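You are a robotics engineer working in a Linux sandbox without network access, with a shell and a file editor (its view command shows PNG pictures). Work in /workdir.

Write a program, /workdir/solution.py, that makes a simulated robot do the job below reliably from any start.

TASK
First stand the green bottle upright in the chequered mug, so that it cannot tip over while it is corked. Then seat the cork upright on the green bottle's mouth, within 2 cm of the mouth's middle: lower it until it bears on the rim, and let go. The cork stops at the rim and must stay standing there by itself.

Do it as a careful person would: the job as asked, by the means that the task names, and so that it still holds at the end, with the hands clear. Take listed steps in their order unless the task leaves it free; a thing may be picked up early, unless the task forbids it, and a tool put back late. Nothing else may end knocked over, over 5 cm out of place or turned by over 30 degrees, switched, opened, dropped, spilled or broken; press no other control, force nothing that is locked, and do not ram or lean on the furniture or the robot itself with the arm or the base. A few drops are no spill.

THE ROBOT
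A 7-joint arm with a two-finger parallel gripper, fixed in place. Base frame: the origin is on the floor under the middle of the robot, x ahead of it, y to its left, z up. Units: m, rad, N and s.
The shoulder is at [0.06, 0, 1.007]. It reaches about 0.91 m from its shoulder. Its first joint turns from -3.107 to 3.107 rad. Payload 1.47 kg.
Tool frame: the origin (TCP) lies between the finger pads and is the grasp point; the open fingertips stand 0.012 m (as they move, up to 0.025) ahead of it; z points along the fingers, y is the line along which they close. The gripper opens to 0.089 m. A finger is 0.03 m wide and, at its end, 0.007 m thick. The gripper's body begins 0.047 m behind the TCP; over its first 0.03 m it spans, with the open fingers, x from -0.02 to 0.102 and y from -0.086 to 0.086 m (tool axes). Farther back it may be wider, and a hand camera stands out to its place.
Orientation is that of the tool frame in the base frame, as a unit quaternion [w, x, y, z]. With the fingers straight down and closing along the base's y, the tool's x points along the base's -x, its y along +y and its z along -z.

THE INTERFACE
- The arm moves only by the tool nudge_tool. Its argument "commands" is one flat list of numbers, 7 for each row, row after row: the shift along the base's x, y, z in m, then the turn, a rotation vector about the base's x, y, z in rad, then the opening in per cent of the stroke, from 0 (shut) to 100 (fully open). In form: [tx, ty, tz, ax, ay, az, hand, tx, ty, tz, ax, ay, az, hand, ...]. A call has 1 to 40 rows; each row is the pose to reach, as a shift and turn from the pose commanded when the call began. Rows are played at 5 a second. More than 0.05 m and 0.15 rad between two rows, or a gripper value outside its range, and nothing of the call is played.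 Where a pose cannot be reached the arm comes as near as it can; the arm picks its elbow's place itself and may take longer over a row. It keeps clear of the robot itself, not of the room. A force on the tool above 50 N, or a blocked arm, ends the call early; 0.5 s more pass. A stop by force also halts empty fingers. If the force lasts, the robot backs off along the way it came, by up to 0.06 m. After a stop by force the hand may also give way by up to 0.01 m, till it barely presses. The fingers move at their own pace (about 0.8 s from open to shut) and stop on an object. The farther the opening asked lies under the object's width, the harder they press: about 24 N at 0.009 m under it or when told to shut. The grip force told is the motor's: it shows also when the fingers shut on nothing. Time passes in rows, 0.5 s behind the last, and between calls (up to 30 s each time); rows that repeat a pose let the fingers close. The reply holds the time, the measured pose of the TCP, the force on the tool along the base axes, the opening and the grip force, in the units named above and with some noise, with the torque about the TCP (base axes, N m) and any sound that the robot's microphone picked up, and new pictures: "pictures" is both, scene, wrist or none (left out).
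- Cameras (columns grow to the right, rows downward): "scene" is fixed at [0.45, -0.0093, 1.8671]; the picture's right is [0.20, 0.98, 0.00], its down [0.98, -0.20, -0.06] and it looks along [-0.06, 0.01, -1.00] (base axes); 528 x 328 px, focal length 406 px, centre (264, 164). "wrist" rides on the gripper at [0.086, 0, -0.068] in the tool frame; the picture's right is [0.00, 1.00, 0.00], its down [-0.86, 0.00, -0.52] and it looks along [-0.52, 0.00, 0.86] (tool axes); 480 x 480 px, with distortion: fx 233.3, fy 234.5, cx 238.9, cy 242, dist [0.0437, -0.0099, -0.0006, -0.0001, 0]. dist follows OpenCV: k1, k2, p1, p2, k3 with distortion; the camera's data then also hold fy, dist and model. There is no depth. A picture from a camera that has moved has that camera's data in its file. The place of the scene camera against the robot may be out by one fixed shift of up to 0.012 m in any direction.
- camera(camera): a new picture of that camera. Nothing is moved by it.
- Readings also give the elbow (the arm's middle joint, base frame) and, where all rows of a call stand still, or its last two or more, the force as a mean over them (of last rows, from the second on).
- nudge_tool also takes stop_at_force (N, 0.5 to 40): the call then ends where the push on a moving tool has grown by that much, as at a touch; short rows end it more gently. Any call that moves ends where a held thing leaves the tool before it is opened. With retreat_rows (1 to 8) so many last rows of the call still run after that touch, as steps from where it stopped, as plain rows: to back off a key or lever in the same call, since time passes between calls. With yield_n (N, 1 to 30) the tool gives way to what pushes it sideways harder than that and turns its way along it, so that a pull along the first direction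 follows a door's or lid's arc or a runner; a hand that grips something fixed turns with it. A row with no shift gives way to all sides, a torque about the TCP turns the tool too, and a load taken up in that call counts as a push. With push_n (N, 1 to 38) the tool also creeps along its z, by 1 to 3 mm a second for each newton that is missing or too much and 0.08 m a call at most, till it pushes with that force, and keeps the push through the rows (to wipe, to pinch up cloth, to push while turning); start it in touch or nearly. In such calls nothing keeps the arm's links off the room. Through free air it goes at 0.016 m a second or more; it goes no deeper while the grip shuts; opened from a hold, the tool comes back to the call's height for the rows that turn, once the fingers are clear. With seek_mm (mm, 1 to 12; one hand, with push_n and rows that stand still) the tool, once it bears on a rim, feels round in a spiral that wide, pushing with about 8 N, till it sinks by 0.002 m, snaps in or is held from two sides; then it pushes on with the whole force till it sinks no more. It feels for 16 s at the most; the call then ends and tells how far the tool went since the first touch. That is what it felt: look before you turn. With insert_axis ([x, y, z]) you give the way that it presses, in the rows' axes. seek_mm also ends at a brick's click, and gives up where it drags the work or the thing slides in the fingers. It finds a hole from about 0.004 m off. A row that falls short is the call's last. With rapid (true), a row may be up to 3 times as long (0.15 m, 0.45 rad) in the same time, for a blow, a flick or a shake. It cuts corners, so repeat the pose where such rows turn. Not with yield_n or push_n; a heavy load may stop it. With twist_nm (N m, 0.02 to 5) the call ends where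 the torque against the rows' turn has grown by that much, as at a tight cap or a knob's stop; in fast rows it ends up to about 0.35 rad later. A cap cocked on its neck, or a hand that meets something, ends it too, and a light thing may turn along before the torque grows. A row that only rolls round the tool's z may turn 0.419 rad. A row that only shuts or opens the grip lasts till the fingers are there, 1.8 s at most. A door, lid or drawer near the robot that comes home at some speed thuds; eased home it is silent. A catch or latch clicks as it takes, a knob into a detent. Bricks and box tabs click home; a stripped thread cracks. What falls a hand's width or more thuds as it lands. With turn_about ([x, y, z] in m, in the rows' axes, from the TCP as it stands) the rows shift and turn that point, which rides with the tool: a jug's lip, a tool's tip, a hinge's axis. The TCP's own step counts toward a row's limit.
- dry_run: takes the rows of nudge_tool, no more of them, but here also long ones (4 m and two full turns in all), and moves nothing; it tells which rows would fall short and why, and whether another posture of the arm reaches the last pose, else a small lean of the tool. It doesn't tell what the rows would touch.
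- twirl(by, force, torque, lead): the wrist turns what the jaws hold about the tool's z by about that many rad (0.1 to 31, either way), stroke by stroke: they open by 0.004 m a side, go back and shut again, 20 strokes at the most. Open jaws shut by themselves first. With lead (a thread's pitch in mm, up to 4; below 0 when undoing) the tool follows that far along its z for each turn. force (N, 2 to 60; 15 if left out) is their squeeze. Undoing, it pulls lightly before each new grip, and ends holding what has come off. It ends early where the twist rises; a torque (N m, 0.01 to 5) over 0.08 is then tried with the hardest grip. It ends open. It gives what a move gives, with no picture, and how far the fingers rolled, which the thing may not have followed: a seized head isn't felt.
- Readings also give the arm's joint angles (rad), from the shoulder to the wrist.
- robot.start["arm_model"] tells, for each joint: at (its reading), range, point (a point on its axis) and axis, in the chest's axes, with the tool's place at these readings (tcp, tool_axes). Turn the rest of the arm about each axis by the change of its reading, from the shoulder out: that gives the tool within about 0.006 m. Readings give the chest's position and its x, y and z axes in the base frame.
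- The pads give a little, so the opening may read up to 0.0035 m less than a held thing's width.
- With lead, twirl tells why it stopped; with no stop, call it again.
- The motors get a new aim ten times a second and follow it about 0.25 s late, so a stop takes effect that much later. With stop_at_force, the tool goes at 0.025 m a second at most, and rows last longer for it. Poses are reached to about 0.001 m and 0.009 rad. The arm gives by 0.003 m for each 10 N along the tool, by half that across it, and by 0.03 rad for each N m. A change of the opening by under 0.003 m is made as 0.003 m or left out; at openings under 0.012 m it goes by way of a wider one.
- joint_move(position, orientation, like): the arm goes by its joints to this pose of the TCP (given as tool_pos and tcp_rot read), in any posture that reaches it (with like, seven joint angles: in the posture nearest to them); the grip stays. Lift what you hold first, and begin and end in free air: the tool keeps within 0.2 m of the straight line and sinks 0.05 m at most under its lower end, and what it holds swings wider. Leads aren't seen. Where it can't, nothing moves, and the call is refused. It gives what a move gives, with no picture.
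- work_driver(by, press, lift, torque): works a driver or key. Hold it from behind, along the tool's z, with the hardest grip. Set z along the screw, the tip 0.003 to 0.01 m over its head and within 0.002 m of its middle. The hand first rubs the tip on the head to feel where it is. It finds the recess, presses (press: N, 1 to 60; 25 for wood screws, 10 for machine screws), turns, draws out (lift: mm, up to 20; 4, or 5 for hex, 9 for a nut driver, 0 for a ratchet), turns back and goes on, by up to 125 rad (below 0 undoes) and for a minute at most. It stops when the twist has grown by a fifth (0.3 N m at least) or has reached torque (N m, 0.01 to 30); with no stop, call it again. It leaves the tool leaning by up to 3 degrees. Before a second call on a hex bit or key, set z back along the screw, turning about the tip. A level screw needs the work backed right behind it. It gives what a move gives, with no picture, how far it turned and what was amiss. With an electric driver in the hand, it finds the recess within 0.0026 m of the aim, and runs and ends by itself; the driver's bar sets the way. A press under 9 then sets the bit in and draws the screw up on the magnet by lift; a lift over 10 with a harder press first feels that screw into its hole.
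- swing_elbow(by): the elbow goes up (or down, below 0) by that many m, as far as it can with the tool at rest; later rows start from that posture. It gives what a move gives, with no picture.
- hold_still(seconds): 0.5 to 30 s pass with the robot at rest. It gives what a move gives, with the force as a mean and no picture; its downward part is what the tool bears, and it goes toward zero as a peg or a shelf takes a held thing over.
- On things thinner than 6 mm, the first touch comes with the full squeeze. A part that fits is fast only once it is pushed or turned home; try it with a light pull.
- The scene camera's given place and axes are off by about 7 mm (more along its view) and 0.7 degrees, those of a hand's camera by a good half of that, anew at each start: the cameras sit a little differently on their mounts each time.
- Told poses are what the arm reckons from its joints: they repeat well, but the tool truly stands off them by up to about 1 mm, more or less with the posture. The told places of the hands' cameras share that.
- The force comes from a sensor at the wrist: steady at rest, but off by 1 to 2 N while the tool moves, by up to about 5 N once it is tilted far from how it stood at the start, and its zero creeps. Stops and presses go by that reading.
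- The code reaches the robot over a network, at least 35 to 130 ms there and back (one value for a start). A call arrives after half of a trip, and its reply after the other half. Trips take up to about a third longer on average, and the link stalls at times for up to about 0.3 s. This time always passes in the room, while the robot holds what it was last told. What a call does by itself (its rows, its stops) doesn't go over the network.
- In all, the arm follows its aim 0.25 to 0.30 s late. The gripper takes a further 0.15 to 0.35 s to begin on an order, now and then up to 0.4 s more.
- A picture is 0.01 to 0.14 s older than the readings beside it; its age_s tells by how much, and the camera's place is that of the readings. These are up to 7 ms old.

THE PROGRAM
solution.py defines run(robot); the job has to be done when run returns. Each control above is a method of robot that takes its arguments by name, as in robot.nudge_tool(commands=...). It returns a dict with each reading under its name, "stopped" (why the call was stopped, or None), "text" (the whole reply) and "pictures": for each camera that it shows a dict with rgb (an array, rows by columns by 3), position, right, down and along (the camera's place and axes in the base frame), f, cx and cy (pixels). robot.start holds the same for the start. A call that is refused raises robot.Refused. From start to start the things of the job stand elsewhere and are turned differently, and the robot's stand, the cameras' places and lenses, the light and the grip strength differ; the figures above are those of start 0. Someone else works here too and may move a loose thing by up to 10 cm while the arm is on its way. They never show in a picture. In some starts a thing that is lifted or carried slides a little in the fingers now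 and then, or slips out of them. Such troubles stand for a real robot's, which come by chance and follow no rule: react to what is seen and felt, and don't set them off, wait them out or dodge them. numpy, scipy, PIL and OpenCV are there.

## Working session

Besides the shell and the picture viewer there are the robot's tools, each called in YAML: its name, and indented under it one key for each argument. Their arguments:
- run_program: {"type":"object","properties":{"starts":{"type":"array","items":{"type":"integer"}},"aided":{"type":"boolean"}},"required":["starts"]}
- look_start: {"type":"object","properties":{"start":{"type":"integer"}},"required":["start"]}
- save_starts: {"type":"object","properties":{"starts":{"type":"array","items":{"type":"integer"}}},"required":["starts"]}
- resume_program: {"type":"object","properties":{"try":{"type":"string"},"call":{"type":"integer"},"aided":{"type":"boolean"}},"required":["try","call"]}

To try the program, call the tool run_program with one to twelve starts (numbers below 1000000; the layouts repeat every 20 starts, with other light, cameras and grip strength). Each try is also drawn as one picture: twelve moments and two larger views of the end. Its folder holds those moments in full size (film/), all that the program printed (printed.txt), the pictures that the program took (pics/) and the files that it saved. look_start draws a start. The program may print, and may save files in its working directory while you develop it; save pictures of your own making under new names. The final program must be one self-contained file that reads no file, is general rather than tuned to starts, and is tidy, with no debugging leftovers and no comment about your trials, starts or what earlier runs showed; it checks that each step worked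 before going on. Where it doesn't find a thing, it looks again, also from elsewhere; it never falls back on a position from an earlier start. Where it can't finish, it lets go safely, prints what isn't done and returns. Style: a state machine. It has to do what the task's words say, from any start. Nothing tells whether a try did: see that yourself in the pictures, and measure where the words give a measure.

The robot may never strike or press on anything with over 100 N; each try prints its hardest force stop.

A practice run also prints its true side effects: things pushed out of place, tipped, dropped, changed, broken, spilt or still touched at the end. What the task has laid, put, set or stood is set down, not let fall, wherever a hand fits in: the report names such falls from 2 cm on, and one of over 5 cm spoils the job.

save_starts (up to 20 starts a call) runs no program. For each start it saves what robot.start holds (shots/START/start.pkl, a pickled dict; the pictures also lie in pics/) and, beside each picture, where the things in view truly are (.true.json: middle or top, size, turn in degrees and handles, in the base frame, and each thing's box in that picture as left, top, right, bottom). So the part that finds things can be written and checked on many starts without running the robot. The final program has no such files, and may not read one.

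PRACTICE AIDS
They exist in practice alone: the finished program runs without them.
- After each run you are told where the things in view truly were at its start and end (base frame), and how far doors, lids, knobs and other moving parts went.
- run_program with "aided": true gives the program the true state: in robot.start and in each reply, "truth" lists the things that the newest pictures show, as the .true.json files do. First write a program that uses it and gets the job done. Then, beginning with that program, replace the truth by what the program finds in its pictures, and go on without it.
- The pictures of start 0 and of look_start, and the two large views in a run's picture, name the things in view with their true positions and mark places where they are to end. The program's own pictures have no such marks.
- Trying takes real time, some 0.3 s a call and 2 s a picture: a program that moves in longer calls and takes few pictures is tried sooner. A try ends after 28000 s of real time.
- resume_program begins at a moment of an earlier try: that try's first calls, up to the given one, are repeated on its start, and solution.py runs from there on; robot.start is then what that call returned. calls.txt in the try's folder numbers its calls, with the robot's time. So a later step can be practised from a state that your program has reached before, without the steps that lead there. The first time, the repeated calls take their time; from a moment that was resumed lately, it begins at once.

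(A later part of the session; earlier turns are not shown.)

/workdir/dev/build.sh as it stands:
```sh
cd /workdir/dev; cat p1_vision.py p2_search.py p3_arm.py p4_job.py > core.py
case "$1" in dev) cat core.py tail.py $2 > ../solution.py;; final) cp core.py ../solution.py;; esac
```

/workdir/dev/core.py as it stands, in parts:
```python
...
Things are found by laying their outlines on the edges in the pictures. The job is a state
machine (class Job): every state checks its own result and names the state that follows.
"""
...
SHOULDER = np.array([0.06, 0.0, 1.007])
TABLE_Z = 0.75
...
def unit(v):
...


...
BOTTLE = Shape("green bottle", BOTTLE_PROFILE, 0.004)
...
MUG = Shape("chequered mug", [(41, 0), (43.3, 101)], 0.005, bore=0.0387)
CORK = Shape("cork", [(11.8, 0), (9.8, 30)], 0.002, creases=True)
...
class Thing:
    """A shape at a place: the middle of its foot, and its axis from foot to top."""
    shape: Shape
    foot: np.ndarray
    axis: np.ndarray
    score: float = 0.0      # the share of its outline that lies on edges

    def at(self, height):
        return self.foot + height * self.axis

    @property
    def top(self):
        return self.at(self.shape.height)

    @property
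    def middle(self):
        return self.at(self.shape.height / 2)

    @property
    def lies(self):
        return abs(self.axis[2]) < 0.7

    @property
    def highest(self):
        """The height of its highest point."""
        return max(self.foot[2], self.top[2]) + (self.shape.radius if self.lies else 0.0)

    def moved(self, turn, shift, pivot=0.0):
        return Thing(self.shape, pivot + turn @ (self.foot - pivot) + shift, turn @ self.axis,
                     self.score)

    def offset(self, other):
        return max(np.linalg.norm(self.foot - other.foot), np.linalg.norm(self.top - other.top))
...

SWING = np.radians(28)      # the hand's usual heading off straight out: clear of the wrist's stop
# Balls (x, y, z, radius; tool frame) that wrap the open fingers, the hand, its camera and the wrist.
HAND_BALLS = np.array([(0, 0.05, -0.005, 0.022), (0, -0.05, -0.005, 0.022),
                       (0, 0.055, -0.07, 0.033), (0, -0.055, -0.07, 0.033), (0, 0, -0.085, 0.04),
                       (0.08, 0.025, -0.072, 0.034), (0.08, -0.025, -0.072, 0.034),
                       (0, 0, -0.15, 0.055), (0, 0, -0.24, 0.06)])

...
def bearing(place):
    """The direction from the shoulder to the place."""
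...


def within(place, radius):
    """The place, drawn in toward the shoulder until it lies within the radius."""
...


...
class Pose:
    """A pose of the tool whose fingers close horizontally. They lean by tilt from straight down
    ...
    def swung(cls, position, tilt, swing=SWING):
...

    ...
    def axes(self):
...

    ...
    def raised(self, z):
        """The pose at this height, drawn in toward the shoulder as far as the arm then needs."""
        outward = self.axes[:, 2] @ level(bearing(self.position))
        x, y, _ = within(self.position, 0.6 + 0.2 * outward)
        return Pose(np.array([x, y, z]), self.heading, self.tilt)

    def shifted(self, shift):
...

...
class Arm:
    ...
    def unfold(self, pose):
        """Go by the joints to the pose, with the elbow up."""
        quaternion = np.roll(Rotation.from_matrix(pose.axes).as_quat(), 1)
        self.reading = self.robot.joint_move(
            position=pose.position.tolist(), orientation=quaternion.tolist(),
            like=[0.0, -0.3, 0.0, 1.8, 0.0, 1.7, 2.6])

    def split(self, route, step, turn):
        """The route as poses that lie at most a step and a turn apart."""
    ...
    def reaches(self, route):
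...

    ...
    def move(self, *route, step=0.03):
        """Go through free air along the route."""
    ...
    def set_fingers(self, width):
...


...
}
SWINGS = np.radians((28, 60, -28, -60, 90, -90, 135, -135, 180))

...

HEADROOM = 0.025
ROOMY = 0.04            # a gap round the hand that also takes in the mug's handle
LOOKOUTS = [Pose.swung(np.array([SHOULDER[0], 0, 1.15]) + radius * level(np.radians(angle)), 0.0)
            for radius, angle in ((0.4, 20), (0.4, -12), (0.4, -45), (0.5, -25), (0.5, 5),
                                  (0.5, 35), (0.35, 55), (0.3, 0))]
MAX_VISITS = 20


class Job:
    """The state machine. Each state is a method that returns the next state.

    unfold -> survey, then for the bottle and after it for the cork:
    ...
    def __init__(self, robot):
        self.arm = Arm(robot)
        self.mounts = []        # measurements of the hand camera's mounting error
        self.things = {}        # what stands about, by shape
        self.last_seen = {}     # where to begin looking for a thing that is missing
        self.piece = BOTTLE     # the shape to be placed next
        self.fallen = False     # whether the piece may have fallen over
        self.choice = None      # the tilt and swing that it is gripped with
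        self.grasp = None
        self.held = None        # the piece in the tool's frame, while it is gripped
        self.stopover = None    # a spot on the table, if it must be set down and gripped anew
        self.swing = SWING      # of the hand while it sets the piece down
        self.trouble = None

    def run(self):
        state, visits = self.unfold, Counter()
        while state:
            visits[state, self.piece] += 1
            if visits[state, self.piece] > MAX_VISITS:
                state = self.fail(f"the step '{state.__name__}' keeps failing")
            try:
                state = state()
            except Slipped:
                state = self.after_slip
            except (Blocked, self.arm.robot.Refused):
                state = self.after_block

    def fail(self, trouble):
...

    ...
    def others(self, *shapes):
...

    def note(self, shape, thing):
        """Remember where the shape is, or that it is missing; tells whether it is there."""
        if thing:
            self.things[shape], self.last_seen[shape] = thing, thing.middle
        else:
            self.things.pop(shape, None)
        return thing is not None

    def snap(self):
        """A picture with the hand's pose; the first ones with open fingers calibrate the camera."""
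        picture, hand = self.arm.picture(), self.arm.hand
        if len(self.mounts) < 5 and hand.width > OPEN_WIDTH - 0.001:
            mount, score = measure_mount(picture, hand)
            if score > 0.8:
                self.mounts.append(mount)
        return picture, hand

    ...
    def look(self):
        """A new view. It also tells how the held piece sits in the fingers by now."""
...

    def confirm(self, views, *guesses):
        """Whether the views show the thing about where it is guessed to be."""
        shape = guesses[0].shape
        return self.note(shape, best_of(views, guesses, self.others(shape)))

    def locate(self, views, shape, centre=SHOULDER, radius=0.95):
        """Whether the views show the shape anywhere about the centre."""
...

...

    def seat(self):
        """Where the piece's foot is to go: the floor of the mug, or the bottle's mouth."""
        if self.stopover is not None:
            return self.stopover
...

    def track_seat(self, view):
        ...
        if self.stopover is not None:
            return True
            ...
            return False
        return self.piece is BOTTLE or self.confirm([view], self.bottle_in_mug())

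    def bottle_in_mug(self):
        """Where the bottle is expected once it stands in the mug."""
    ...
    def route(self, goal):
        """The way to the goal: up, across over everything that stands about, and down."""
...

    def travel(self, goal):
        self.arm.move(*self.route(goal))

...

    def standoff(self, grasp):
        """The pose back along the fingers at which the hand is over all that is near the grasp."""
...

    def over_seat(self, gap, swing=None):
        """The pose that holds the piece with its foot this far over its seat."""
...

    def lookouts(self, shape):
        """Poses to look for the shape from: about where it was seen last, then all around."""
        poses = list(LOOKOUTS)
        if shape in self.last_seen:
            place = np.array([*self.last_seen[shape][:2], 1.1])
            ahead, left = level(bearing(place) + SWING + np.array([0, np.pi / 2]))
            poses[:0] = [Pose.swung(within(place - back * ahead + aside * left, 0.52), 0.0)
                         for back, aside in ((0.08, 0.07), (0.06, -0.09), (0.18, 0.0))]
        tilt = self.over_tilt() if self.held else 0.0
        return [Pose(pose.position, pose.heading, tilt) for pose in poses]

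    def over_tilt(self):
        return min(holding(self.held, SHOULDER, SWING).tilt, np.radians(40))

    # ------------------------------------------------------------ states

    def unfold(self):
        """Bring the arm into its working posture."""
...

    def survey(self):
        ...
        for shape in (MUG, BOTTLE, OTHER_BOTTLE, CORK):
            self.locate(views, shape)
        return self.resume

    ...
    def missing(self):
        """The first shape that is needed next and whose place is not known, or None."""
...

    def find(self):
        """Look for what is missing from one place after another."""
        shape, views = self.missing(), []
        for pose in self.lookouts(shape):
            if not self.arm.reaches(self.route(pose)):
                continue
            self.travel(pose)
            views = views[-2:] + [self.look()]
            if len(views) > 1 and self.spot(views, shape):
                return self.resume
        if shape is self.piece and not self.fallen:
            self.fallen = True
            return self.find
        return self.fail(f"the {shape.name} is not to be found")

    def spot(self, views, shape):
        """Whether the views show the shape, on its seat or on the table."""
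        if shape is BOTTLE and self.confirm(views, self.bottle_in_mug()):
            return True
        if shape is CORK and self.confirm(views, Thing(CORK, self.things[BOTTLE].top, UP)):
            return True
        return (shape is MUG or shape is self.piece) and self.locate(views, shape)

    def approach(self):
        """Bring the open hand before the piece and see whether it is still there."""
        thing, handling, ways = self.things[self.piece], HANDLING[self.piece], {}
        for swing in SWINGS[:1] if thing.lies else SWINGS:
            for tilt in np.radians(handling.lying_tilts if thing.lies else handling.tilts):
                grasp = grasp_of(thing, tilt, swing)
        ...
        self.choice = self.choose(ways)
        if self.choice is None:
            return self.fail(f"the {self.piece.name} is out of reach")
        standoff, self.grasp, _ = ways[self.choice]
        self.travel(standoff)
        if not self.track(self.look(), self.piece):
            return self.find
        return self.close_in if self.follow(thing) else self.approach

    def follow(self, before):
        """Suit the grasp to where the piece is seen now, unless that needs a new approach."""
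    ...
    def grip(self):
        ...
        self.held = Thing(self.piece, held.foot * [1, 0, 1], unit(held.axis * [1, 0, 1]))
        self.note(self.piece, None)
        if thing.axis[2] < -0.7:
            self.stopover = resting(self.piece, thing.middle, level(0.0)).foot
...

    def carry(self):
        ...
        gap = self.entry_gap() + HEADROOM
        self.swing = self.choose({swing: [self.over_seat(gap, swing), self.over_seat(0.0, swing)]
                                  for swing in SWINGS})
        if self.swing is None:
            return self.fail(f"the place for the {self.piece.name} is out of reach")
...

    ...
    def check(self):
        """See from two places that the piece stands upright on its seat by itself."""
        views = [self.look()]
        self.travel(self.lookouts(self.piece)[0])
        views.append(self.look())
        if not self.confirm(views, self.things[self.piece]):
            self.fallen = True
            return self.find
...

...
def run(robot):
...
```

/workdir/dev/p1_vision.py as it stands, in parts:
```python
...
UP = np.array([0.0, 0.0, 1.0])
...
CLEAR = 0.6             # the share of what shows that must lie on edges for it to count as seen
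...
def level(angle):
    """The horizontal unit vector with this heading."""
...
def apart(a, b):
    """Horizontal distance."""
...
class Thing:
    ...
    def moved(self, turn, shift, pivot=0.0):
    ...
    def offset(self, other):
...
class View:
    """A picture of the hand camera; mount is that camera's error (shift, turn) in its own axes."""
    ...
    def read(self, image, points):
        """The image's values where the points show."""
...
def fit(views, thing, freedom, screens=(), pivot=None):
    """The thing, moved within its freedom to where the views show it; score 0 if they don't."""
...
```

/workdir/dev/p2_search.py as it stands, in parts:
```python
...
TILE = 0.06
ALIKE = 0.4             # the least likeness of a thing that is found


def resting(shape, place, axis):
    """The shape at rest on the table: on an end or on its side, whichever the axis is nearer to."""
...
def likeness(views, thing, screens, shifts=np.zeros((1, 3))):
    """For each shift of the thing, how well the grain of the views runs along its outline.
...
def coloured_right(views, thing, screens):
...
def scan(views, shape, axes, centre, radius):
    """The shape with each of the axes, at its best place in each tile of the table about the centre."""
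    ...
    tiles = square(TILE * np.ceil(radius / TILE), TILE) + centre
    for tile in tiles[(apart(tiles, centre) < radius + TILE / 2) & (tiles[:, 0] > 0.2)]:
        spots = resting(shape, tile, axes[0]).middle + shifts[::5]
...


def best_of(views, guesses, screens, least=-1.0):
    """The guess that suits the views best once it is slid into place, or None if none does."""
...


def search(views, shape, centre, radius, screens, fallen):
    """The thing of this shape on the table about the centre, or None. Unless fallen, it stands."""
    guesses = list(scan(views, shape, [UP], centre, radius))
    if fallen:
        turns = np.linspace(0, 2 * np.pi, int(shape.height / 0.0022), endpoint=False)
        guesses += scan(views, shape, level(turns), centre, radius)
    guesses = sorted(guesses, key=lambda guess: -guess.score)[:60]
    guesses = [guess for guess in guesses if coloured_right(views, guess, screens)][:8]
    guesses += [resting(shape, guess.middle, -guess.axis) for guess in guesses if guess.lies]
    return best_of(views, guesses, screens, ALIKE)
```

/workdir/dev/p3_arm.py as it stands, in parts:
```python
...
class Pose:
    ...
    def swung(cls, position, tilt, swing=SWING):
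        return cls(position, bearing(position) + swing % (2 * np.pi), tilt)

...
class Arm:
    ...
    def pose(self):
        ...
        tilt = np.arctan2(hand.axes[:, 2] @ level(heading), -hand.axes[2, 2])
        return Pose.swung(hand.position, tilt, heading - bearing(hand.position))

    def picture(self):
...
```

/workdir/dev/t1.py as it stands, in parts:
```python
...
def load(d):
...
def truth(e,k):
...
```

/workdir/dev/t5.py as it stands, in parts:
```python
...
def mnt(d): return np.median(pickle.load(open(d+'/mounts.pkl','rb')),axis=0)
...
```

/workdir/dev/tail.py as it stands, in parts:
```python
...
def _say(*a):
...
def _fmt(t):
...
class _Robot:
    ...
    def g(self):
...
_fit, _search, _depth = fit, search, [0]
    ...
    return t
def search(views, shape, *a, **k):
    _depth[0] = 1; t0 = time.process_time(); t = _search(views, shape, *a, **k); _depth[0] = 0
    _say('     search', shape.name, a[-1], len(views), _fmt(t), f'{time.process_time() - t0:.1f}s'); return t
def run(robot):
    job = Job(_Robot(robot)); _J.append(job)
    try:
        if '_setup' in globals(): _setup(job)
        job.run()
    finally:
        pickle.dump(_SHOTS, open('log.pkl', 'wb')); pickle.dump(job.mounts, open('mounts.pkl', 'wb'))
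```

```bash
cd /workdir/dev; python3 - <<'EOF'
s=open('p2_search.py').read()
s=s.replace('''ALIKE = 0.4             # the least likeness of a thing that is found
''','''TABLE_FRONT = 0.3       # nothing nearer to the robot than this is on the table
ALIKE = 0.25            # the least likeness of a thing that counts as seen
''')
s=s.replace("(tiles[:, 0] > 0.2)]","(tiles[:, 0] > TABLE_FRONT)]")
a=s.index('def best_of')
s=s[:a]+'''def search(views, shape, centre, radius, screens, fallen):
    """Guesses for the shape on the table about the centre, best first. Unless fallen, it stands."""
    guesses = list(scan(views, shape, [UP], centre, radius))
    if fallen:
        turns = np.linspace(0, 2 * np.pi, int(shape.height / 0.0022), endpoint=False)
        guesses += scan(views, shape, level(turns), centre, radius)
    guesses = sorted(guesses, key=lambda guess: -guess.score)[:60]
    guesses = [guess for guess in guesses if coloured_right(views, guess, screens)][:8]
    return guesses + [resting(shape, guess.middle, -guess.axis) for guess in guesses if guess.lies]


def best_of(views, guesses, screens):
    """The guess that suits the views best once it is slid into place, or None if none does."""
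    best, least = None, ALIKE
    for guess in guesses:
        spin = 0.004 / guess.shape.height if guess.lies else 0.0
        freedom = np.diag([0.0035, 0.0035, 0, 0, 0, spin])
        thing = fit(views, guess, freedom[freedom.any(axis=1)], screens)
        alike = likeness(views, thing, screens)[0]
        if thing.score > CLEAR and alike > least:
            best, least = thing, alike
    return best
'''
open('p2_search.py','w').write(s)
EOF
sh build.sh; cat > t12.py <<'EOF'
from t5 import *
from collections import defaultdict
S=defaultdict(list);rng=np.random.default_rng(0)
def track(v,t,sc):
    G=[t]+[g for g in search([v],t.shape,t.middle,.13,sc,False) if g.offset(t)>.012]
    return best_of([v],G,sc)
t0=time.time();n=0
for r in sorted(glob.glob('../runs/00[45]_*')):
    L=load(r);m=mnt(r)
    for i,e in enumerate(L):
        if len(e['truth'])<3: continue
        v=View(e['pic'],e['hand'],m);b,mu,c=(truth(e,k) for k in 'bmc');mu.foot[2]=.75
        inmug=apart(b.foot,mu.foot)<.02;tag=e['tag'];holding_=e['w']<.04;corkphase=inmug and b.foot[2]<.76 and not(holding_ and e['w']>.0235)
        def go(key,t,sc):
            global n
            for k,d in enumerate((rng.uniform(0,.004),rng.uniform(.01,.03),rng.uniform(.03,.1))):
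                f=track(v,t.moved(np.eye(3),level(rng.uniform(0,6.3))*d),sc);n+=1
                S[key+(k,)].append(apart(f.foot,t.foot)*1000 if f else -1)
        if tag in('approach','close_in') and not corkphase and b.foot[2]<.752: go(('b',tag),b,[mu])
        if tag in('approach','close_in') and corkphase and e['truth']['c']['tilt']<20 and apart(c.foot,e['p'])<.1: go(('c',tag),c,[mu,b])
        if tag in('carry','aim','lower') and not corkphase: go(('m',tag),mu,[b])
        if tag in('carry','aim') and corkphase: go(('mc',tag),mu,[b,c])
for k in sorted(S):
    a=np.array(S[k]);print(k,len(a),'none',(a<0).sum(),'worst',np.sort(a)[::-1][:5],'med',np.median(a).round(1))
print((time.time()-t0)/n)
EOF
python3 t12.py
```

```text
('b', 'approach', 0) 15 none 0 worst [3.45 3.08 3.04 2.77 2.65] med 1.8
('b', 'approach', 1) 15 none 0 worst [3.18 2.63 2.61 2.46 2.22] med 1.6
('b', 'approach', 2) 15 none 0 worst [3.18 2.58 2.38 2.22 2.07] med 1.5
('b', 'close_in', 0) 15 none 0 worst [2.61 2.03 1.94 1.8  1.71] med 1.4
('b', 'close_in', 1) 15 none 0 worst [40.35  2.56  2.47  1.8   1.79] med 1.4
('b', 'close_in', 2) 15 none 0 worst [81.99 15.8   2.45  2.36  1.81] med 1.7
('c', 'approach', 0) 21 none 0 worst [3.25 3.06 2.54 2.3  2.23] med 1.6
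('c', 'approach', 1) 21 none 0 worst [3.25 3.06 2.54 2.31 2.24] med 1.6
('c', 'approach', 2) 21 none 0 worst [3.25 3.06 2.54 2.34 2.24] med 1.6
('c', 'close_in', 0) 20 none 0 worst [3.67 3.52 2.93 2.76 2.21] med 1.6
('c', 'close_in', 1) 20 none 0 worst [3.66 3.51 2.92 2.77 2.2 ] med 1.6
('c', 'close_in', 2) 20 none 0 worst [3.71 3.59 2.92 2.78 2.2 ] med 1.6
('m', 'aim', 0) 23 none 3 worst [3.92 2.92 2.85 2.77 2.64] med 1.4
('m', 'aim', 1) 23 none 4 worst [4.18 2.97 2.85 2.74 2.68] med 1.5
('m', 'aim', 2) 23 none 5 worst [2.92 2.86 2.75 2.64 2.5 ] med 1.0
('m', 'carry', 0) 15 none 0 worst [2.59 2.35 2.33 1.9  1.89] med 1.4
('m', 'carry', 1) 15 none 0 worst [2.6  2.35 2.33 1.91 1.89] med 1.3
('m', 'carry', 2) 15 none 0 worst [2.6  2.43 2.35 1.91 1.91] med 1.3
('m', 'lower', 0) 15 none 0 worst [1.96 1.86 1.64 1.38 1.28] med 1.0
('m', 'lower', 1) 15 none 0 worst [1.9  1.87 1.56 1.36 1.36] med 1.0
('m', 'lower', 2) 15 none 0 worst [3.72 1.88 1.87 1.54 1.24] med 1.0
('mc', 'aim', 0) 14 none 0 worst [2.63 2.49 2.08 1.95 1.75] med 1.1
('mc', 'aim', 1) 14 none 0 worst [5.76 2.59 2.01 1.95 1.75] med 1.1
('mc', 'aim', 2) 14 none 0 worst [2.6  2.53 2.04 1.92 1.66] med 1.1
('mc', 'carry', 0) 14 none 0 worst [2.92 2.68 1.94 1.78 1.7 ] med 1.1
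('mc', 'carry', 1) 14 none 2 worst [2.87 2.51 1.85 1.77 1.68] med 1.0
('mc', 'carry', 2) 14 none 1 worst [2.91 2.68 1.93 1.78 1.73] med 1.1
0.11858153343200684
```

```bash
cd /workdir/dev; python3 - <<'EOF'
s=open('p3_arm.py').read()
def rep(a,b,cnt=1):
    global s
    assert s.count(a)>=1,a
    s=s.replace(a,b)
rep('''SWING = np.radians(28)      # the hand's usual heading off straight out: clear of the wrist's stop
''','''SWING = np.radians(28)      # the hand's usual heading off straight out: clear of the wrist's stop
WRIST_BACK = 0.247          # from the TCP to the middle of the wrist
ARM_SPAN = 0.649            # from the shoulder to the wrist, with the arm stretched
''')
rep('''    @property
    def balls(self):
        """The middles and radii of balls that wrap the hand and the near end of the forearm."""
        middles = self.position + HAND_BALLS[:, :3] @ self.axes.T
        forearm = middles[-1] + np.outer([0.08, 0.16], unit(SHOULDER + 0.3 * UP - middles[-1]))
        return np.vstack([middles, forearm]), np.append(HAND_BALLS[:, 3], [0.06, 0.06])
''','''    @property
    def swing(self):
        return self.heading - bearing(self.position)

    @property
    def wrist(self):
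        return self.position - WRIST_BACK * self.axes[:, 2]

    @property
    def balls(self):
        """The middles and radii of balls that wrap the hand and the near end of the forearm."""
        hand = self.position + HAND_BALLS[:, :3] @ self.axes.T
        forearm = self.wrist + np.outer([0, 0.08, 0.16], unit(SHOULDER + 0.3 * UP - self.wrist))
        return np.vstack([hand, forearm]), np.append(HAND_BALLS[:, 3], [0.06] * 3)
''')
rep('''                       (0, 0, -0.15, 0.055), (0, 0, -0.24, 0.06)])''','''                       (0, 0, -0.15, 0.055)])''')
rep('''that wrap the open fingers, the hand, its camera and the wrist.''','''that wrap the open fingers, the hand and its camera.''')
rep('''        outward = self.axes[:, 2] @ level(bearing(self.position))
        x, y, _ = within(self.position, 0.6 + 0.2 * outward)
        return Pose(np.array([x, y, z]), self.heading, self.tilt)
''','''        wrist = self.wrist + (z - self.position[2]) * UP
        radius = np.sqrt((ARM_SPAN - 0.025) ** 2 - (wrist[2] - SHOULDER[2]) ** 2)
        return self.shifted(within(wrist, radius) - self.wrist)
''')
rep('''like=[0.0, -0.3, 0.0, 1.8, 0.0, 1.7, 2.6])''','''like=[bearing(pose.position), -0.3, 0.0, 1.8, 0.0, 1.7, np.pi - pose.swing])''')
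open('p3_arm.py','w').write(s)

s=open('p4_job.py').read()
a=s.index('HEADROOM = ');b=s.index('class Job')
s=s[:a]+'''HEADROOM = 0.025
ROOMY = 0.04            # a gap round the hand that also takes in the mug's handle
LOOKOUT_Z = 1.15
LOOKOUTS = [Pose.swung(SHOULDER + radius * level(np.radians(angle)), 0.0).raised(LOOKOUT_Z)
            for radius, angle in ((0.4, 20), (0.4, -12), (0.4, -45), (0.48, -25), (0.48, 5),
                                  (0.48, 35), (0.35, 55), (0.3, 0))]
WIDE_TURN = 1.3
MAX_VISITS = 15


'''+s[b:]
rep('''        self.piece = BOTTLE     # the shape to be placed next
''','''        self.dismissed = []     # places where the piece seemed to be but could not be taken
        self.piece = BOTTLE     # the shape to be placed next
''')
a=s.index('    def note(');b=s.index('    def snap(')
s=s[:a]+'''    def note(self, shape, thing):
        """Remember where the shape is, or that it is missing; tells whether it is there."""
        if thing:
            self.things[shape] = thing
            self.last_seen.setdefault(shape, thing.middle)
        else:
            self.things.pop(shape, None)
        return thing is not None

'''+s[b:]
a=s.index('    def confirm(');b=s.index('    def seat(')
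s=s[:a]+'''    def confirm(self, views, shape, guesses):
        """Whether the views bear out one of the guesses for the shape."""
        return self.note(shape, best_of(views, guesses, self.others(shape)))

    def guesses(self, views, shape, centre=SHOULDER, radius=0.95):
        """Where on the table about the centre the views seem to show the shape."""
        fallen = self.fallen and shape is self.piece
        return [guess for guess in search(views, shape, centre, radius, self.others(shape), fallen)
                if all(apart(guess.middle, place) > 0.02 for place in self.dismissed)]

    def track(self, view, shape):
        """Whether the view shows the thing, where it was or moved a little."""
        thing = self.things[shape]
        guesses = [thing]
        if shape is CORK and self.fallen and thing.foot[2] < TABLE_Z + 0.05:
            guesses.append(resting(shape, thing.middle, -thing.axis))
        guesses += [guess for guess in self.guesses([view], shape, thing.middle, 0.13)
                    if guess.offset(thing) > 0.012]
        return self.confirm([view], shape, guesses)

'''+s[b:]
rep('''        return self.piece is BOTTLE or self.confirm([view], self.bottle_in_mug())
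''','''        if self.piece is CORK and not self.confirm([view], BOTTLE, [self.bottle_in_mug()]):
            return self.note(MUG, None)
        return True
''')
a=s.index('    def travel(');b=s.index('    def standoff(')
s=s[:a]+'''    def face(self, goal):
        """Make a wide turn of the empty hand beforehand, high up and by the joints."""
        here = self.arm.pose
        if not self.held and abs(goal.heading - here.heading) > WIDE_TURN:
            self.arm.move(here.raised(LOOKOUT_Z))
            self.arm.unfold(Pose(within(goal.position, 0.42), goal.heading, 0.0).raised(LOOKOUT_Z))

    def can_go(self, way):
        """Whether the arm can travel to the way's first pose and go on through the others."""
        if any(np.linalg.norm(pose.wrist - SHOULDER) > ARM_SPAN for pose in way):
            return False
        self.face(way[0])
        return self.arm.reaches(self.route(way[0]) + way[1:])

    def travel(self, goal):
        self.face(goal)
        self.arm.move(*self.route(goal))

    def choose(self, ways):
        """Of the ways (lists of poses, by key) the key of a roomy one that is in reach, or None."""
        def room(way):
            poses = self.arm.split(self.route(way[0]) + way[1:], 0.04, 1.0)[-12:]
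            gaps = [pose.room(thing) for pose in poses for thing in self.others(self.piece)]
            return round(min(gaps + [ROOMY]), 2)

        rooms = {key: room(way) for key, way in ways.items()}
        keys = sorted((key for key in ways if rooms[key] > 0), key=lambda key: -rooms[key])
        return next((key for key in keys if self.can_go(ways[key])), None)

'''+s[b:]
a=s.index('    def lookouts(');b=s.index('    # ------------------------------------------------------------ states')
s=s[:a]+'''    def lookouts(self, shape):
        """Poses to look for the shape from: about where it was seen last, then all around."""
        poses = list(LOOKOUTS)
        if shape in self.last_seen:
            place = within(self.last_seen[shape], 0.55)
            ahead, left = level(bearing(place) + np.array([0, np.pi / 2]))
            poses[:0] = [Pose.swung(place - back * ahead + aside * left, 0.0).raised(1.1)
                         for back, aside in ((0.05, 0.15), (0.16, 0.0), (0.05, -0.15))]
        if self.held:
            z = TABLE_Z + BOTTLE.height + np.linalg.norm(self.held.foot) + HEADROOM
            here = self.arm.pose
            tilt = np.clip(here.tilt, 0.0, 0.6)
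            poses = [Pose.swung(pose.position, tilt, here.swing).raised(max(z, LOOKOUT_Z))
                     for pose in poses]
        return poses

'''+s[b:]
rep('''            self.locate(views, shape)
        return self.resume''','''            self.confirm(views, shape, self.guesses(views, shape))
        return self.resume''')
a=s.index('    def find(');b=s.index('    def approach(')
s=s[:a]+'''    def find(self):
        """Look for what is missing from one place after another."""
        shape, views = self.missing(), []
        for pose in self.lookouts(shape):
            if self.can_go([pose]):
                self.travel(pose)
                views = views[-2:] + [self.look()]
                if len(views) == 3 and self.spot(views, shape):
                    return self.resume
        if shape is self.piece and not self.fallen:
            self.fallen, self.dismissed = True, []
            return self.find
        return self.fail(f"the {shape.name} is nowhere to be found within reach")

    def spot(self, views, shape):
        """Whether the views show the shape on its seat, near its last place or anywhere else."""
        guesses = []
        if shape is BOTTLE:
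            guesses.append(self.bottle_in_mug())
        if shape is CORK:
            guesses.append(Thing(CORK, self.things[BOTTLE].top, UP))
        if shape not in (MUG, self.piece):
            return self.confirm(views, shape, guesses)
        guesses += self.guesses(views, shape, self.last_seen.get(shape, SHOULDER), 0.25)
        return (self.confirm(views, shape, guesses)
                or self.confirm(views, shape, self.guesses(views, shape)))

'''+s[b:]
rep('''        if self.choice is None:
            return self.fail(f"the {self.piece.name} is out of reach")
        standoff, self.grasp, _ = ways[self.choice]
        self.travel(standoff)
        if not self.track(self.look(), self.piece):
            return self.find
        return self.close_in if self.follow(thing) else self.approach
''','''        if self.choice:
            standoff, self.grasp, _ = ways[self.choice]
            self.travel(standoff)
            if self.track(self.look(), self.piece):
                return self.close_in if self.follow(thing) else self.approach
        self.dismissed.append(thing.middle)
        self.note(self.piece, None)
        return self.find
''')
rep('''        self.swing = self.choose({swing: [self.over_seat(gap, swing), self.over_seat(0.0, swing)]
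                                  for swing in SWINGS})
''','''        swings = [swing for swing in SWINGS if abs(swing - self.arm.pose.swing) < 2.5]
        self.swing = self.choose({swing: [self.over_seat(gap, swing), self.over_seat(0.0, swing)]
                                  for swing in swings})
''')
rep("SWINGS = np.radians((28, 60, -28, -60, 90, -90, 135, -135, 180))","SWINGS = np.radians((28, 60, 90, 332, 300, 270, 135, 225, 180))")
rep('''        self.note(self.piece, None)
        if thing.axis[2] < -0.7:''','''        self.dismissed = []
        self.note(self.piece, None)
        if thing.axis[2] < -0.7:''')
rep('''        views = [self.look()]
        self.travel(self.lookouts(self.piece)[0])
        views.append(self.look())
        if not self.confirm(views, self.things[self.piece]):''','''        views = [self.look()]
        self.last_seen[self.piece] = self.seat()
        self.travel(self.lookouts(self.piece)[0])
        views.append(self.look())
        if not self.confirm(views, self.piece, [self.things[self.piece]]):''')
open('p4_job.py','w').write(s)

s=open('tail.py').read()
a=s.index('def search(');b=s.index('def run(')
s=s[:a]+'''def search(views, shape, *a, **k):
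    t0 = time.process_time(); G = _search(views, shape, *a, **k)
    if a[1] > .2: _say('     search', shape.name, a[1], a[-1], len(views), len(G), f'{time.process_time() - t0:.1f}s')
    return G
_best_of = best_of
def best_of(views, guesses, screens):
    _depth[0] = 1; t = _best_of(views, guesses, screens); _depth[0] = 0
    _say('     fit', _fmt(t), *((f'l{likeness(views, t, screens)[0]:.2f}', 'd', np.round((t.foot - guesses[0].foot) * 1000, 1)) if t else (guesses[0].shape.name if guesses else '',)))
    return t
'''+s[b:]
open('tail.py','w').write(s)
EOF
cat > summ.py <<'EOF'
import sys,glob,re
ab=dict(unfold='',survey='S',resume='',find='FIND',approach='a',close_in='c',grip='g',carry='y',aim='m',lower='l',release='r',check='k|',after_slip='SLIP',after_block='BLOCK',give_up='GIVEUP',put_down='PUT')
for d in sorted(glob.glob(f'/workdir/runs/{sys.argv[1]}_*'),key=lambda s:int(s.split('start')[-1].split('_')[0])):
    try: L=open(d+'/log.txt').read().split('\n')
    except FileNotFoundError: continue
    seq=' '.join(x for x in (ab.get(l.split()[1],l.split()[1]) for l in L if l.startswith('==')) if x)
    F=[l for l in L if l.startswith('     fit') and 'None' not in l]
    g=lambda k,l:float((re.search(' '+k+r'(\d\.\d\d)',l) or [0,1])[1])
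    low=[f"{l.split()[1][:3]}{g('s',l)}/{g('l',l)}" for l in F if g('s',l)<.75 or g('l',l)<.33]
    none=sum('fit None' in l for l in L);short=sum('fall short' in l for l in L)
    print(d.split('/')[-1],seq,low,f'none:{none}' if none else '',f'short:{short}' if short else '')
EOF
cat > setup_cork.py <<'EOF'


def _setup(job):
    """Practice only: after the bottle is placed, lay the cork down or drop it, then let the job go on."""
    import random
    rng = random.Random(int(sum(job.arm.hand.position) * 1e5) + int(job.arm.robot.start['pictures']['wrist']['rgb'].sum()))
    carry, done = Job.carry, []
    def wrapped(self):
        if self.piece is CORK and len(done) < 2 and self.stopover is None:
            done.append(1); _say('== DROP cork')
            p = self.arm.pose; m = self.things[MUG].foot
            at = np.array([m[0] + rng.uniform(-.08, .0), m[1] + rng.uniform(.16, .27), rng.uniform(.83, .9)])
            goal = Pose.swung(at, np.radians(rng.uniform(35, 55) if p.tilt < 0 else rng.uniform(-25, -5)), np.radians(rng.uniform(20, 90) if p.swing < 3.1 else rng.uniform(270, 340)))
            if len(done) == 1: goal = Pose.swung(at, np.radians(rng.choice([-45, -55, -60])), np.radians(rng.uniform(130, 170)))
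            self.arm.move(*self.route(goal))
            self.arm.set_fingers(.06); self.arm.robot.hold_still(seconds=2)
            raise Slipped
        return carry(self)
    wrapped.__name__ = 'carry'; Job.carry = wrapped
EOF
sh build.sh dev setup_cork.py; python3 -c "
import core
for p in core.LOOKOUTS: print(p.position.round(3),round(p.swing,2))"; python3 -m pyflakes ../solution.py 2>&1 | head
```

```text
[0.436 0.137 1.15 ] 0.49
[ 0.451 -0.083  1.15 ] 0.49
[ 0.343 -0.283  1.15 ] 0.49
[ 0.495 -0.203  1.15 ] 0.49
[0.538 0.042 1.15 ] 0.49
[0.453 0.275 1.15 ] 0.49
[0.261 0.287 1.15 ] 0.49
[0.36 0.   1.15] 0.49
python3.13: No module named pyflakes
```

```bash
cd /workdir/dev; python3 - <<'EOF'
s=open('p3_arm.py').read()
def rep(a,b):
    global s
    assert s.count(a)==1,a
    s=s.replace(a,b)
rep("bearing(position) + swing % (2 * np.pi), tilt)","bearing(position) + swing, tilt)")
rep('''        return Pose.swung(hand.position, tilt, heading - bearing(hand.position))
''','''        by_joints = bearing(hand.position) + np.pi - self.reading["joint angles"][-1]
        turns = round((by_joints - heading) / (2 * np.pi))
        return Pose(hand.position, heading + 2 * np.pi * turns, tilt)
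''')
open('p3_arm.py','w').write(s)
EOF
sh build.sh dev setup_cork.py; grep -n "joint angles" tail.py | head -2 | cut -c1-80
```

```text
35:                _say(f"  #{s.n} {name} t{r['time_s']} {r['tool_pos']} w{r['gr
```

run_program:
  starts: [40,45,47,52,55,58]
  aided: true

```text
start 40: the program ran to its end; ended at 164 s after 100 calls; force stops 0; side effects: none; picture: runs/007_start40/film.png
truly, at the start (base frame, m): deposit bottle middle [0.5, -0.268, 0.862], turned 175.0 degrees; table mug top [0.63, 0.11, 0.758], turned -75.0 degrees; bottle cork middle [0.55, 0.4, 0.765], turned -90.0 degrees
truly, at the end (base frame, m): deposit bottle middle [0.629, 0.109, 0.87], turned -143.0 degrees; bottle cork middle [0.629, 0.11, 0.998], turned -44.0 degrees; chequered mug middle [0.635, 0.092, 0.802], turned -75.0 degrees; place mat middle [0.596, 0.124, 0.751], turned -90.0 degrees; deposit bottle middle [0.8, 0.4, 0.862], turned -90.0 degrees
The cork has slipped out of the fingers.
The cork has slipped out of the fingers.
The green bottle stands in the mug and the cork stands on its mouth.

start 45: the program ran to its end; ended at 284 s after 170 calls; force stops 0; side effects: cork was dropped, not set down; picture: runs/007_start45/film.png
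truly, at the start (base frame, m): deposit bottle middle [0.446, -0.249, 0.862], turned -152.0 degrees; table mug top [0.58, 0.06, 0.758], turned -75.0 degrees; bottle cork middle [0.5, 0.35, 0.765], turned -90.0 degrees; chequered mug middle [0.585, 0.042, 0.802], turned -75.0 degrees; place mat middle [0.546, 0.073, 0.751], turned -90.0 degrees
truly, at the end (base frame, m): deposit bottle middle [0.578, 0.059, 0.87], turned -113.0 degrees; bottle cork middle [0.577, 0.056, 0.998], turned 51.0 degrees; chequered mug middle [0.585, 0.042, 0.802], turned -75.0 degrees; place mat middle [0.546, 0.073, 0.751], turned -90.0 degrees; deposit bottle middle [0.75, 0.35, 0.862], turned -90.0 degrees
The cork has slipped out of the fingers.
The cork has slipped out of the fingers.
The cork has slipped out of the fingers.
The green bottle stands in the mug and the cork stands on its mouth.

start 47: the program ran to its end; ended at 259 s after 173 calls; force stops 0; side effects: cork tipped; cork was dropped, not set down; picture: runs/007_start47/film.png
truly, at the start (base frame, m): deposit bottle middle [0.538, -0.259, 0.862], turned 40.0 degrees; table mug top [0.58, 0.01, 0.758], turned -75.0 degrees; bottle cork middle [0.5, 0.3, 0.765], turned -90.0 degrees
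truly, at the end (base frame, m): deposit bottle middle [0.578, 0.008, 0.87], turned 70.0 degrees; bottle cork middle [0.557, 0.214, 0.762], turned -140.0 degrees; chequered mug middle [0.585, -0.008, 0.802], turned -75.0 degrees; place mat middle [0.546, 0.023, 0.751], turned -90.0 degrees
The cork has slipped out of the fingers.
The cork has slipped out of the fingers.
The cork is not on the bottle: the step 'resume' keeps failing.

start 52: the program ran to its end; ended at 201 s after 119 calls; force stops 0; side effects: none; picture: runs/007_start52/film.png
truly, at the start (base frame, m): deposit bottle middle [0.794, -0.12, 0.862], turned -149.0 degrees; table mug top [0.58, 0.11, 0.758], turned -75.0 degrees; bottle cork middle [0.5, 0.4, 0.765], turned -90.0 degrees
truly, at the end (base frame, m): deposit bottle middle [0.58, 0.111, 0.87], turned -131.0 degrees; bottle cork middle [0.579, 0.111, 0.998], turned 26.0 degrees; chequered mug middle [0.585, 0.092, 0.802], turned -75.0 degrees; place mat middle [0.546, 0.123, 0.751], turned -90.0 degrees; deposit bottle middle [0.75, 0.4, 0.862], turned -90.0 degrees
The cork has slipped out of the fingers.
The cork has slipped out of the fingers.
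The green bottle stands in the mug and the cork stands on its mouth.

start 55: the program ran to its end; ended at 210 s after 124 calls; force stops 0; side effects: none; picture: runs/007_start55/film.png
truly, at the start (base frame, m): deposit bottle middle [0.499, -0.326, 0.862], turned 78.0 degrees; table mug top [0.58, 0.06, 0.758], turned -75.0 degrees; bottle cork middle [0.5, 0.35, 0.765], turned -90.0 degrees; chequered mug middle [0.585, 0.042, 0.802], turned -75.0 degrees; place mat middle [0.546, 0.073, 0.751], turned -90.0 degrees
truly, at the end (base frame, m): deposit bottle middle [0.58, 0.059, 0.87], turned 120.0 degrees; bottle cork middle [0.58, 0.059, 0.998], turned -127.0 degrees; chequered mug middle [0.585, 0.042, 0.802], turned -75.0 degrees; place mat middle [0.546, 0.073, 0.751], turned -90.0 degrees; deposit bottle middle [0.75, 0.35, 0.862], turned -90.0 degrees
The cork has slipped out of the fingers.
The cork has slipped out of the fingers.
The green bottle stands in the mug and the cork stands on its mouth.

start 58: the program ran to its end; ended at 230 s after 129 calls; force stops 0; side effects: none; picture: runs/007_start58/film.png
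truly, at the start (base frame, m): deposit bottle middle [0.574, -0.383, 0.862], turned 73.0 degrees; table mug top [0.58, 0.06, 0.758], turned -75.0 degrees; bottle cork middle [0.5, 0.35, 0.765], turned -90.0 degrees; chequered mug middle [0.585, 0.042, 0.802], turned -75.0 degrees
truly, at the end (base frame, m): deposit bottle middle [0.578, 0.06, 0.87], turned 117.0 degrees; bottle cork middle [0.577, 0.061, 0.998], turned -60.0 degrees; chequered mug middle [0.585, 0.042, 0.802], turned -75.0 degrees; place mat middle [0.546, 0.073, 0.751], turned -90.0 degrees; deposit bottle middle [0.75, 0.35, 0.862], turned -90.0 degrees
The cork has slipped out of the fingers.
The cork has slipped out of the fingers.
The green bottle stands in the mug and the cork stands on its mouth.
```

```bash
cd /workdir; python3 dev/summ.py 007; for s in 47; do echo "#### $s"; awk '/DROP/{f=1} f' runs/007_start$s/log.txt | cut -c1-170 | sed -n 1,110p; done
```

```text
007_start40 S a c g y m l r k| a c g DROP SLIP FIND a c g DROP SLIP FIND a c g y m l r k| []  
007_start45 S a c g y m l r k| a c g DROP SLIP FIND a c g DROP SLIP FIND a FIND a FIND a a FIND a c g y SLIP FIND a a FIND a c g y m l r k| ['cor0.83/0.28', 'cor0.92/0.25'] none:2 short:1
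007_start47 S a c g y m l r k| a c g DROP SLIP FIND a a c g DROP SLIP FIND a c g y FIND FIND y FIND FIND y FIND FIND y FIND GIVEUP ['cor0.9/0.3', 'cor0.91/0.28'] none:4 
007_start52 S a c g y m l r k| a c g DROP SLIP FIND a c g DROP SLIP FIND a a c g y m l r a c g y m l r k| ['ed1.0/0.27', 'bot0.85/0.27', 'cor0.91/0.32']  
007_start55 S a c g y m l r k| a c g DROP SLIP FIND a a c g y m l r a c g DROP SLIP FIND a c g y m l r k| ['cor0.78/0.31']  
007_start58 S a c g y m l r k| a c g DROP SLIP FIND a c g DROP SLIP FIND a a c g y m l r a c g y m l r k| ['bot0.97/0.29']  
#### 47
== DROP cork
  #38 nudge_tool t65.3 [0.5169, 0.2553, 1.0277] w0.0224 F[0.2, 0.1, 0.3] q[ 0.5  0.2  0.1  1.7 -0.3  1.4  1.8]  
  #39 nudge_tool t71.1 [0.5346, 0.2048, 0.8587] w0.0224 F[0.4, 1.2, -0.4] q[ 0.4  0.1  0.1  2.4 -2.4  0.6  2.7]  
  #40 nudge_tool t73.1 [0.5346, 0.2046, 0.8591] w0.0605 F[0.3, 1.2, -0.6] q[ 0.4  0.1  0.1  2.4 -2.4  0.6  2.7]  
  #41 hold_still t75.6 [0.5347, 0.2046, 0.8591] w0.0605 F[0.3, 1.2, -0.4] q[ 0.4  0.1  0.1  2.4 -2.4  0.6  2.7]  
== after_slip cork
  #42 nudge_tool t78.4 [0.5353, 0.2037, 1.1499] w0.0605 F[0.4, 1.3, -0.7] q[ 0.5 -0.4 -0.   2.3 -1.1  0.4  1.2]  
  #43 joint_move t80.8 [0.3822, 0.2696, 1.1504] w0.0605 F[-0.1, -0.1, 0.4] q[ 0.6 -0.2  0.1  1.7  0.   1.6  2.6]  
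  #44 nudge_tool t82.4 [0.4509, 0.3251, 1.0989] w0.0605 F[0.1, -0.2, 0.6] q[ 0.6  0.1  0.1  1.5 -0.   1.5  2.7]  
  #45 nudge_tool t84.3 [0.451, 0.3253, 1.0989] w0.0888 F[0.0, 0.1, 0.2] q[ 0.6  0.1  0.1  1.5 -0.   1.5  2.7]  
== resume cork
== find cork
  #46 dry every row is in reach
  #47 nudge_tool t85.4 [0.45, 0.3254, 1.1006] w0.0888 F[0.1, -0.1, 0.3] q[ 0.6  0.1  0.1  1.5 -0.   1.5  2.7]  
  #48 shot 14 b[0.578, 0.008, 0.87]0 m[0.58, 0.01, 0.758] c[0.615, 0.208, 0.766]5
  #49 dry every row is in reach
  #50 nudge_tool t87.7 [0.4069, 0.1443, 1.0999] w0.0888 F[0.1, -0.2, 0.3] q[ 0.5 -0.3 -0.1  2.  -0.   1.5  2.7]  
  #51 shot 15 b[0.578, 0.008, 0.87]0 m[0.58, 0.01, 0.758] c[0.615, 0.208, 0.766]5
  #52 dry every row is in reach
  #53 nudge_tool t90.0 [0.5659, 0.0497, 1.0998] w0.0888 F[0.1, 0.1, 0.1] q[ 0.3  0.1 -0.3  1.5  0.   1.5  2.6]  
  #54 shot 16 b[0.578, 0.008, 0.87]0 m[0.58, 0.01, 0.758] c[0.615, 0.208, 0.766]5
     search cork 0.25 True 3 12 4.5s
     fit cork [0.6182 0.2093 0.75  ] ax[0. 0. 1.] s0.91 l0.28 d [  38.1  200.9 -233. ]
== resume cork
== approach cork
  #55 dry every row is in reach
  #56 nudge_tool t98.9 [0.6158, 0.2067, 0.8297] w0.0888 F[0.2, 0.1, 0.2] q[ 0.4  0.5 -0.1  1.8  0.1  0.8  2.5]  
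  #57 shot 17 b[0.578, 0.008, 0.87]0 m[0.58, 0.01, 0.758] c[0.593, 0.255, 0.765]0
     fit cork [0.5945 0.2544 0.75  ] ax[0. 0. 1.] s0.95 l0.59 d [-23.7  45.1   0. ]
== approach cork
  #58 dry every row is in reach
  #59 nudge_tool t104.3 [0.5844, 0.2409, 0.8301] w0.0888 F[0.1, -0.2, 0.1] q[ 0.4  0.4 -0.   2.1  0.4  0.4  2.2]  
  #60 shot 18 b[0.578, 0.008, 0.87]0 m[0.58, 0.01, 0.758] c[0.593, 0.255, 0.765]0
     fit cork [0.5945 0.2551 0.75  ] ax[0. 0. 1.] s0.91 l0.57 d [0.1 0.7 0. ]
== close_in cork
  #61 nudge_tool t107.7 [0.5947, 0.2554, 0.7858] w0.0888 F[-0.2, 0.1, 0.0] q[0.4 0.5 0.  2.  0.5 0.3 2.2]  
  #62 shot 19 b[0.578, 0.008, 0.87]0 m[0.58, 0.01, 0.758] c[0.593, 0.255, 0.765]0
     fit cork [0.5946 0.2554 0.75  ] ax[0. 0. 1.] s0.92 l0.58 d [0.1 0.3 0. ]
== grip cork
  #63 nudge_tool t110.8 [0.5945, 0.2552, 0.7858] w0.0224 F[-0.1, 0.1, 0.1] q[0.4 0.5 0.  2.  0.5 0.3 2.2]  
  #64 nudge_tool t112.2 [0.5943, 0.2551, 0.8152] w0.0224 F[0.1, 0.0, 0.0] q[ 0.4  0.4 -0.   2.   0.5  0.4  2.2]  
  #65 shot 20 b[0.578, 0.008, 0.87]0 m[0.58, 0.01, 0.758] c[0.593, 0.254, 0.795]0
     fit cork [0.5948 0.2543 0.78  ] ax[0.001 0.005 1.   ] s0.98 d [ 0.2 -0.9  0.6]
== DROP cork
  #66 nudge_tool t118.1 [0.5686, 0.204, 0.907] w0.0224 F[0.0, 0.0, 0.3] q[ 0.5  0.3 -0.1  1.8 -0.1  1.   1.8]  
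  #67 nudge_tool t119.1 [0.5688, 0.2035, 0.8767] w0.0224 F[0.1, 0.0, 0.3] q[ 0.5  0.4 -0.1  1.8 -0.1  1.   1.8]  
  #68 nudge_tool t120.9 [0.5688, 0.2036, 0.877] w0.0599 F[0.0, 0.1, 0.4] q[ 0.5  0.4 -0.1  1.8 -0.1  1.   1.8]  
  #69 hold_still t123.5 [0.5688, 0.2036, 0.877] w0.0599 F[0.1, 0.1, 0.4] q[ 0.5  0.4 -0.1  1.8 -0.1  1.   1.8]  
== after_slip cork
  #70 nudge_tool t127.0 [0.4713, 0.3169, 1.1001] w0.0599 F[0.1, 0.2, 0.4] q[ 0.7  0.2 -0.   1.5 -0.   1.5  2.7]  
  #71 nudge_tool t128.8 [0.4713, 0.3168, 1.1] w0.0888 F[0.0, 0.0, 0.4] q[ 0.7  0.2 -0.   1.5 -0.   1.5  2.7]  
== resume cork
== find cork
  #72 dry every row is in reach
  #73 nudge_tool t129.8 [0.4712, 0.318, 1.0998] w0.0888 F[-0.1, 0.1, 0.5] q[ 0.7  0.2 -0.   1.5 -0.   1.5  2.7]  
  #74 shot 21 b[0.578, 0.008, 0.87]0 m[0.58, 0.01, 0.758] c[0.557, 0.212, 0.762]98
  #75 dry every row is in reach
  #76 nudge_tool t132.2 [0.422, 0.1383, 1.0999] w0.0888 F[0.2, -0.1, 0.2] q[ 0.6 -0.3 -0.2  2.  -0.   1.5  2.7]  
  #77 shot 22 b[0.578, 0.008, 0.87]0 m[0.58, 0.01, 0.758] c[0.557, 0.212, 0.762]98
  #78 dry every row is in reach
  #79 nudge_tool t134.6 [0.5779, 0.0362, 1.0999] w0.0888 F[-0.1, -0.2, 0.3] q[ 0.4  0.2 -0.3  1.5  0.1  1.5  2.6]  
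  #80 shot 23 b[0.578, 0.008, 0.87]0 m[0.58, 0.01, 0.758] c[0.557, 0.212, 0.762]98
     search cork 0.25 True 3 14 4.4s
     fit cork [0.5664 0.1999 0.7618] ax[-0.464  0.883 -0.067] s0.89 l0.40 d [ -13.7  191.4 -221.2]
== resume cork
== approach cork
  #81 nudge_tool t140.9 [0.5473, 0.0341, 1.1506] w0.0888 F[-0.1, -0.1, 0.6] q[ 0.4  0.1 -0.3  1.4  0.   1.6  2.6]  
  #82 joint_move t143.0 [0.4362, 0.1862, 1.1502] w0.0888 F[-0.1, -0.4, 0.3] q[ 0.5 -0.2  0.   1.7  0.   1.6  1.5]  
  #83 dry every row is in reach
  #84 nudge_tool t146.5 [0.5462, 0.2393, 0.8253] w0.0888 F[-0.1, 0.6, 0.2] q[ 0.5  0.4  0.   1.9 -0.5  0.9  2. ]  
  #85 shot 24 b[0.578, 0.008, 0.87]0 m[0.58, 0.01, 0.758] c[0.557, 0.212, 0.762]98
     fit cork [0.5643 0.1993 0.7618] ax[-0.423  0.903 -0.067] s0.95 l0.49 d [-2.1 -0.6  0. ]
== close_in cork
  #86 nudge_tool t149.9 [0.5526, 0.2237, 0.7803] w0.0888 F[0.1, 0.5, 0.3] q[ 0.5  0.5  0.   1.9 -0.5  0.8  2. ]  
  #87 shot 25 b[0.578, 0.008, 0.87]0 m[0.58, 0.01, 0.758] c[0.557, 0.212, 0.762]98
     fit cork [0.5643 0.1993 0.7618] ax[-0.428  0.901 -0.067] s0.92 l0.57 d [-0.   0.1  0. ]
== grip cork
  #88 nudge_tool t152.6 [0.5525, 0.2241, 0.7807] w0.0227 F[0.1, 0.5, 0.5] q[ 0.5  0.5  0.   1.9 -0.5  0.8  2. ]  
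  #89 nudge_tool t154.0 [0.5522, 0.2249, 0.8111] w0.0227 F[0.2, 0.4, 0.4] q[ 0.5  0.5  0.   1.9 -0.5  0.9  2. ]  
  #90 shot 26 b[0.578, 0.008, 0.87]0 m[0.58, 0.01, 0.758] c[0.557, 0.213, 0.793]100
     fit cork [0.5651 0.2005 0.7953] ax[-0.444  0.879 -0.176] s0.97 d [1.  0.4 3.1]
== carry cork
  #91 dry every row is in reach
  #92 nudge_tool t160.0 [0.5479, 0.1157, 1.1091] w0.0227 F[-0.3, -0.2, 0.0] q[ 0.2 -0.1 -0.2  1.8  0.4  1.3  1.8]  
  #93 nudge_tool t165.3 [0.5615, 0.0001, 1.047] w0.0227 F[-0.5, 1.4, -0.8] q[ 0.2 -0.3 -0.4  2.5  2.   0.7  0.7]  
  #94 shot 27 b[0.578, 0.008, 0.87]0 m[0.58, 0.01, 0.758] c[0.579, 0.01, 1.038]2
     fit cork [0.581  0.0105 1.0238] ax[-0.028  0.01   1.   ] s1.00 d [0.9 1.6 1.1]
     fit None green bottle
== resume cork
== find cork
  #95 dry every row is in reach
  #96 nudge_tool t169.1 [0.53, 0.158, 1.15] w0.0227 F[-0.3, 0.1, 0.0] q[ 0.  -0.3  0.1  2.   0.5  1.   2.3]  
  #97 shot 28 b[0.578, 0.008, 0.87]0 m[0.58, 0.01, 0.758] c[0.535, 0.164, 1.129]46
     fit cork [0.5287 0.156  1.1183] ax[0.473 0.537 0.698] s0.99 d [-0.2 -0.9  0.3]
  #98 dry every row is in reach
  #99 nudge_tool t171.4 [0.4222, 0.0063, 1.1498] w0.0227 F[0.0, 0.4, 0.0] q[-0.2 -0.8 -0.   2.4  0.4  1.1  2.3]  
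  #100 shot 29 b[0.578, 0.008, 0.87]0 m[0.58, 0.01, 0.758] c[0.428, 0.01, 1.129]46
     fit cork [0.4201 0.0048 1.1185] ax[0.616 0.372 0.694] s0.99 d [-0.4  0.2  0.4]
  #101 dry every row is in reach
  #102 nudge_tool t173.7 [0.5361, -0.142, 1.1496] w0.0227 F[0.5, 0.6, -0.1] q[-0.3 -0.3 -0.1  2.   0.4  0.9  2.4]  
  #103 shot 30 b[0.578, 0.008, 0.87]0 m[0.58, 0.01, 0.758] c[0.543, -0.14, 1.129]45
     fit cork [ 0.5343 -0.1425  1.1182] ax[0.686 0.156 0.711] s1.00 d [ 0.5  0.1 -0.1]
     search chequered mug 0.25 False 3 6 0.5s
     fit ed mug [0.5825 0.0083 0.75  ] ax[0. 0. 1.] s0.90 l0.55 d [ 2.8 -0.9  0. ]
== resume cork
== find cork
  #104 dry every row is in reach
  #105 nudge_tool t177.5 [0.5286, 0.1588, 1.1506] w0.0227 F[-0.1, 0.1, -0.3] q[ 0.  -0.3  0.2  2.   0.5  1.   2.3]  
  #106 shot 31 b[0.578, 0.008, 0.87]0 m[0.58, 0.01, 0.758] c[0.534, 0.164, 1.129]46
     fit cork [0.5278 0.1564 1.1192] ax[0.468 0.541 0.699] s0.97 d [ 0.3 -0.7 -0.1]
```

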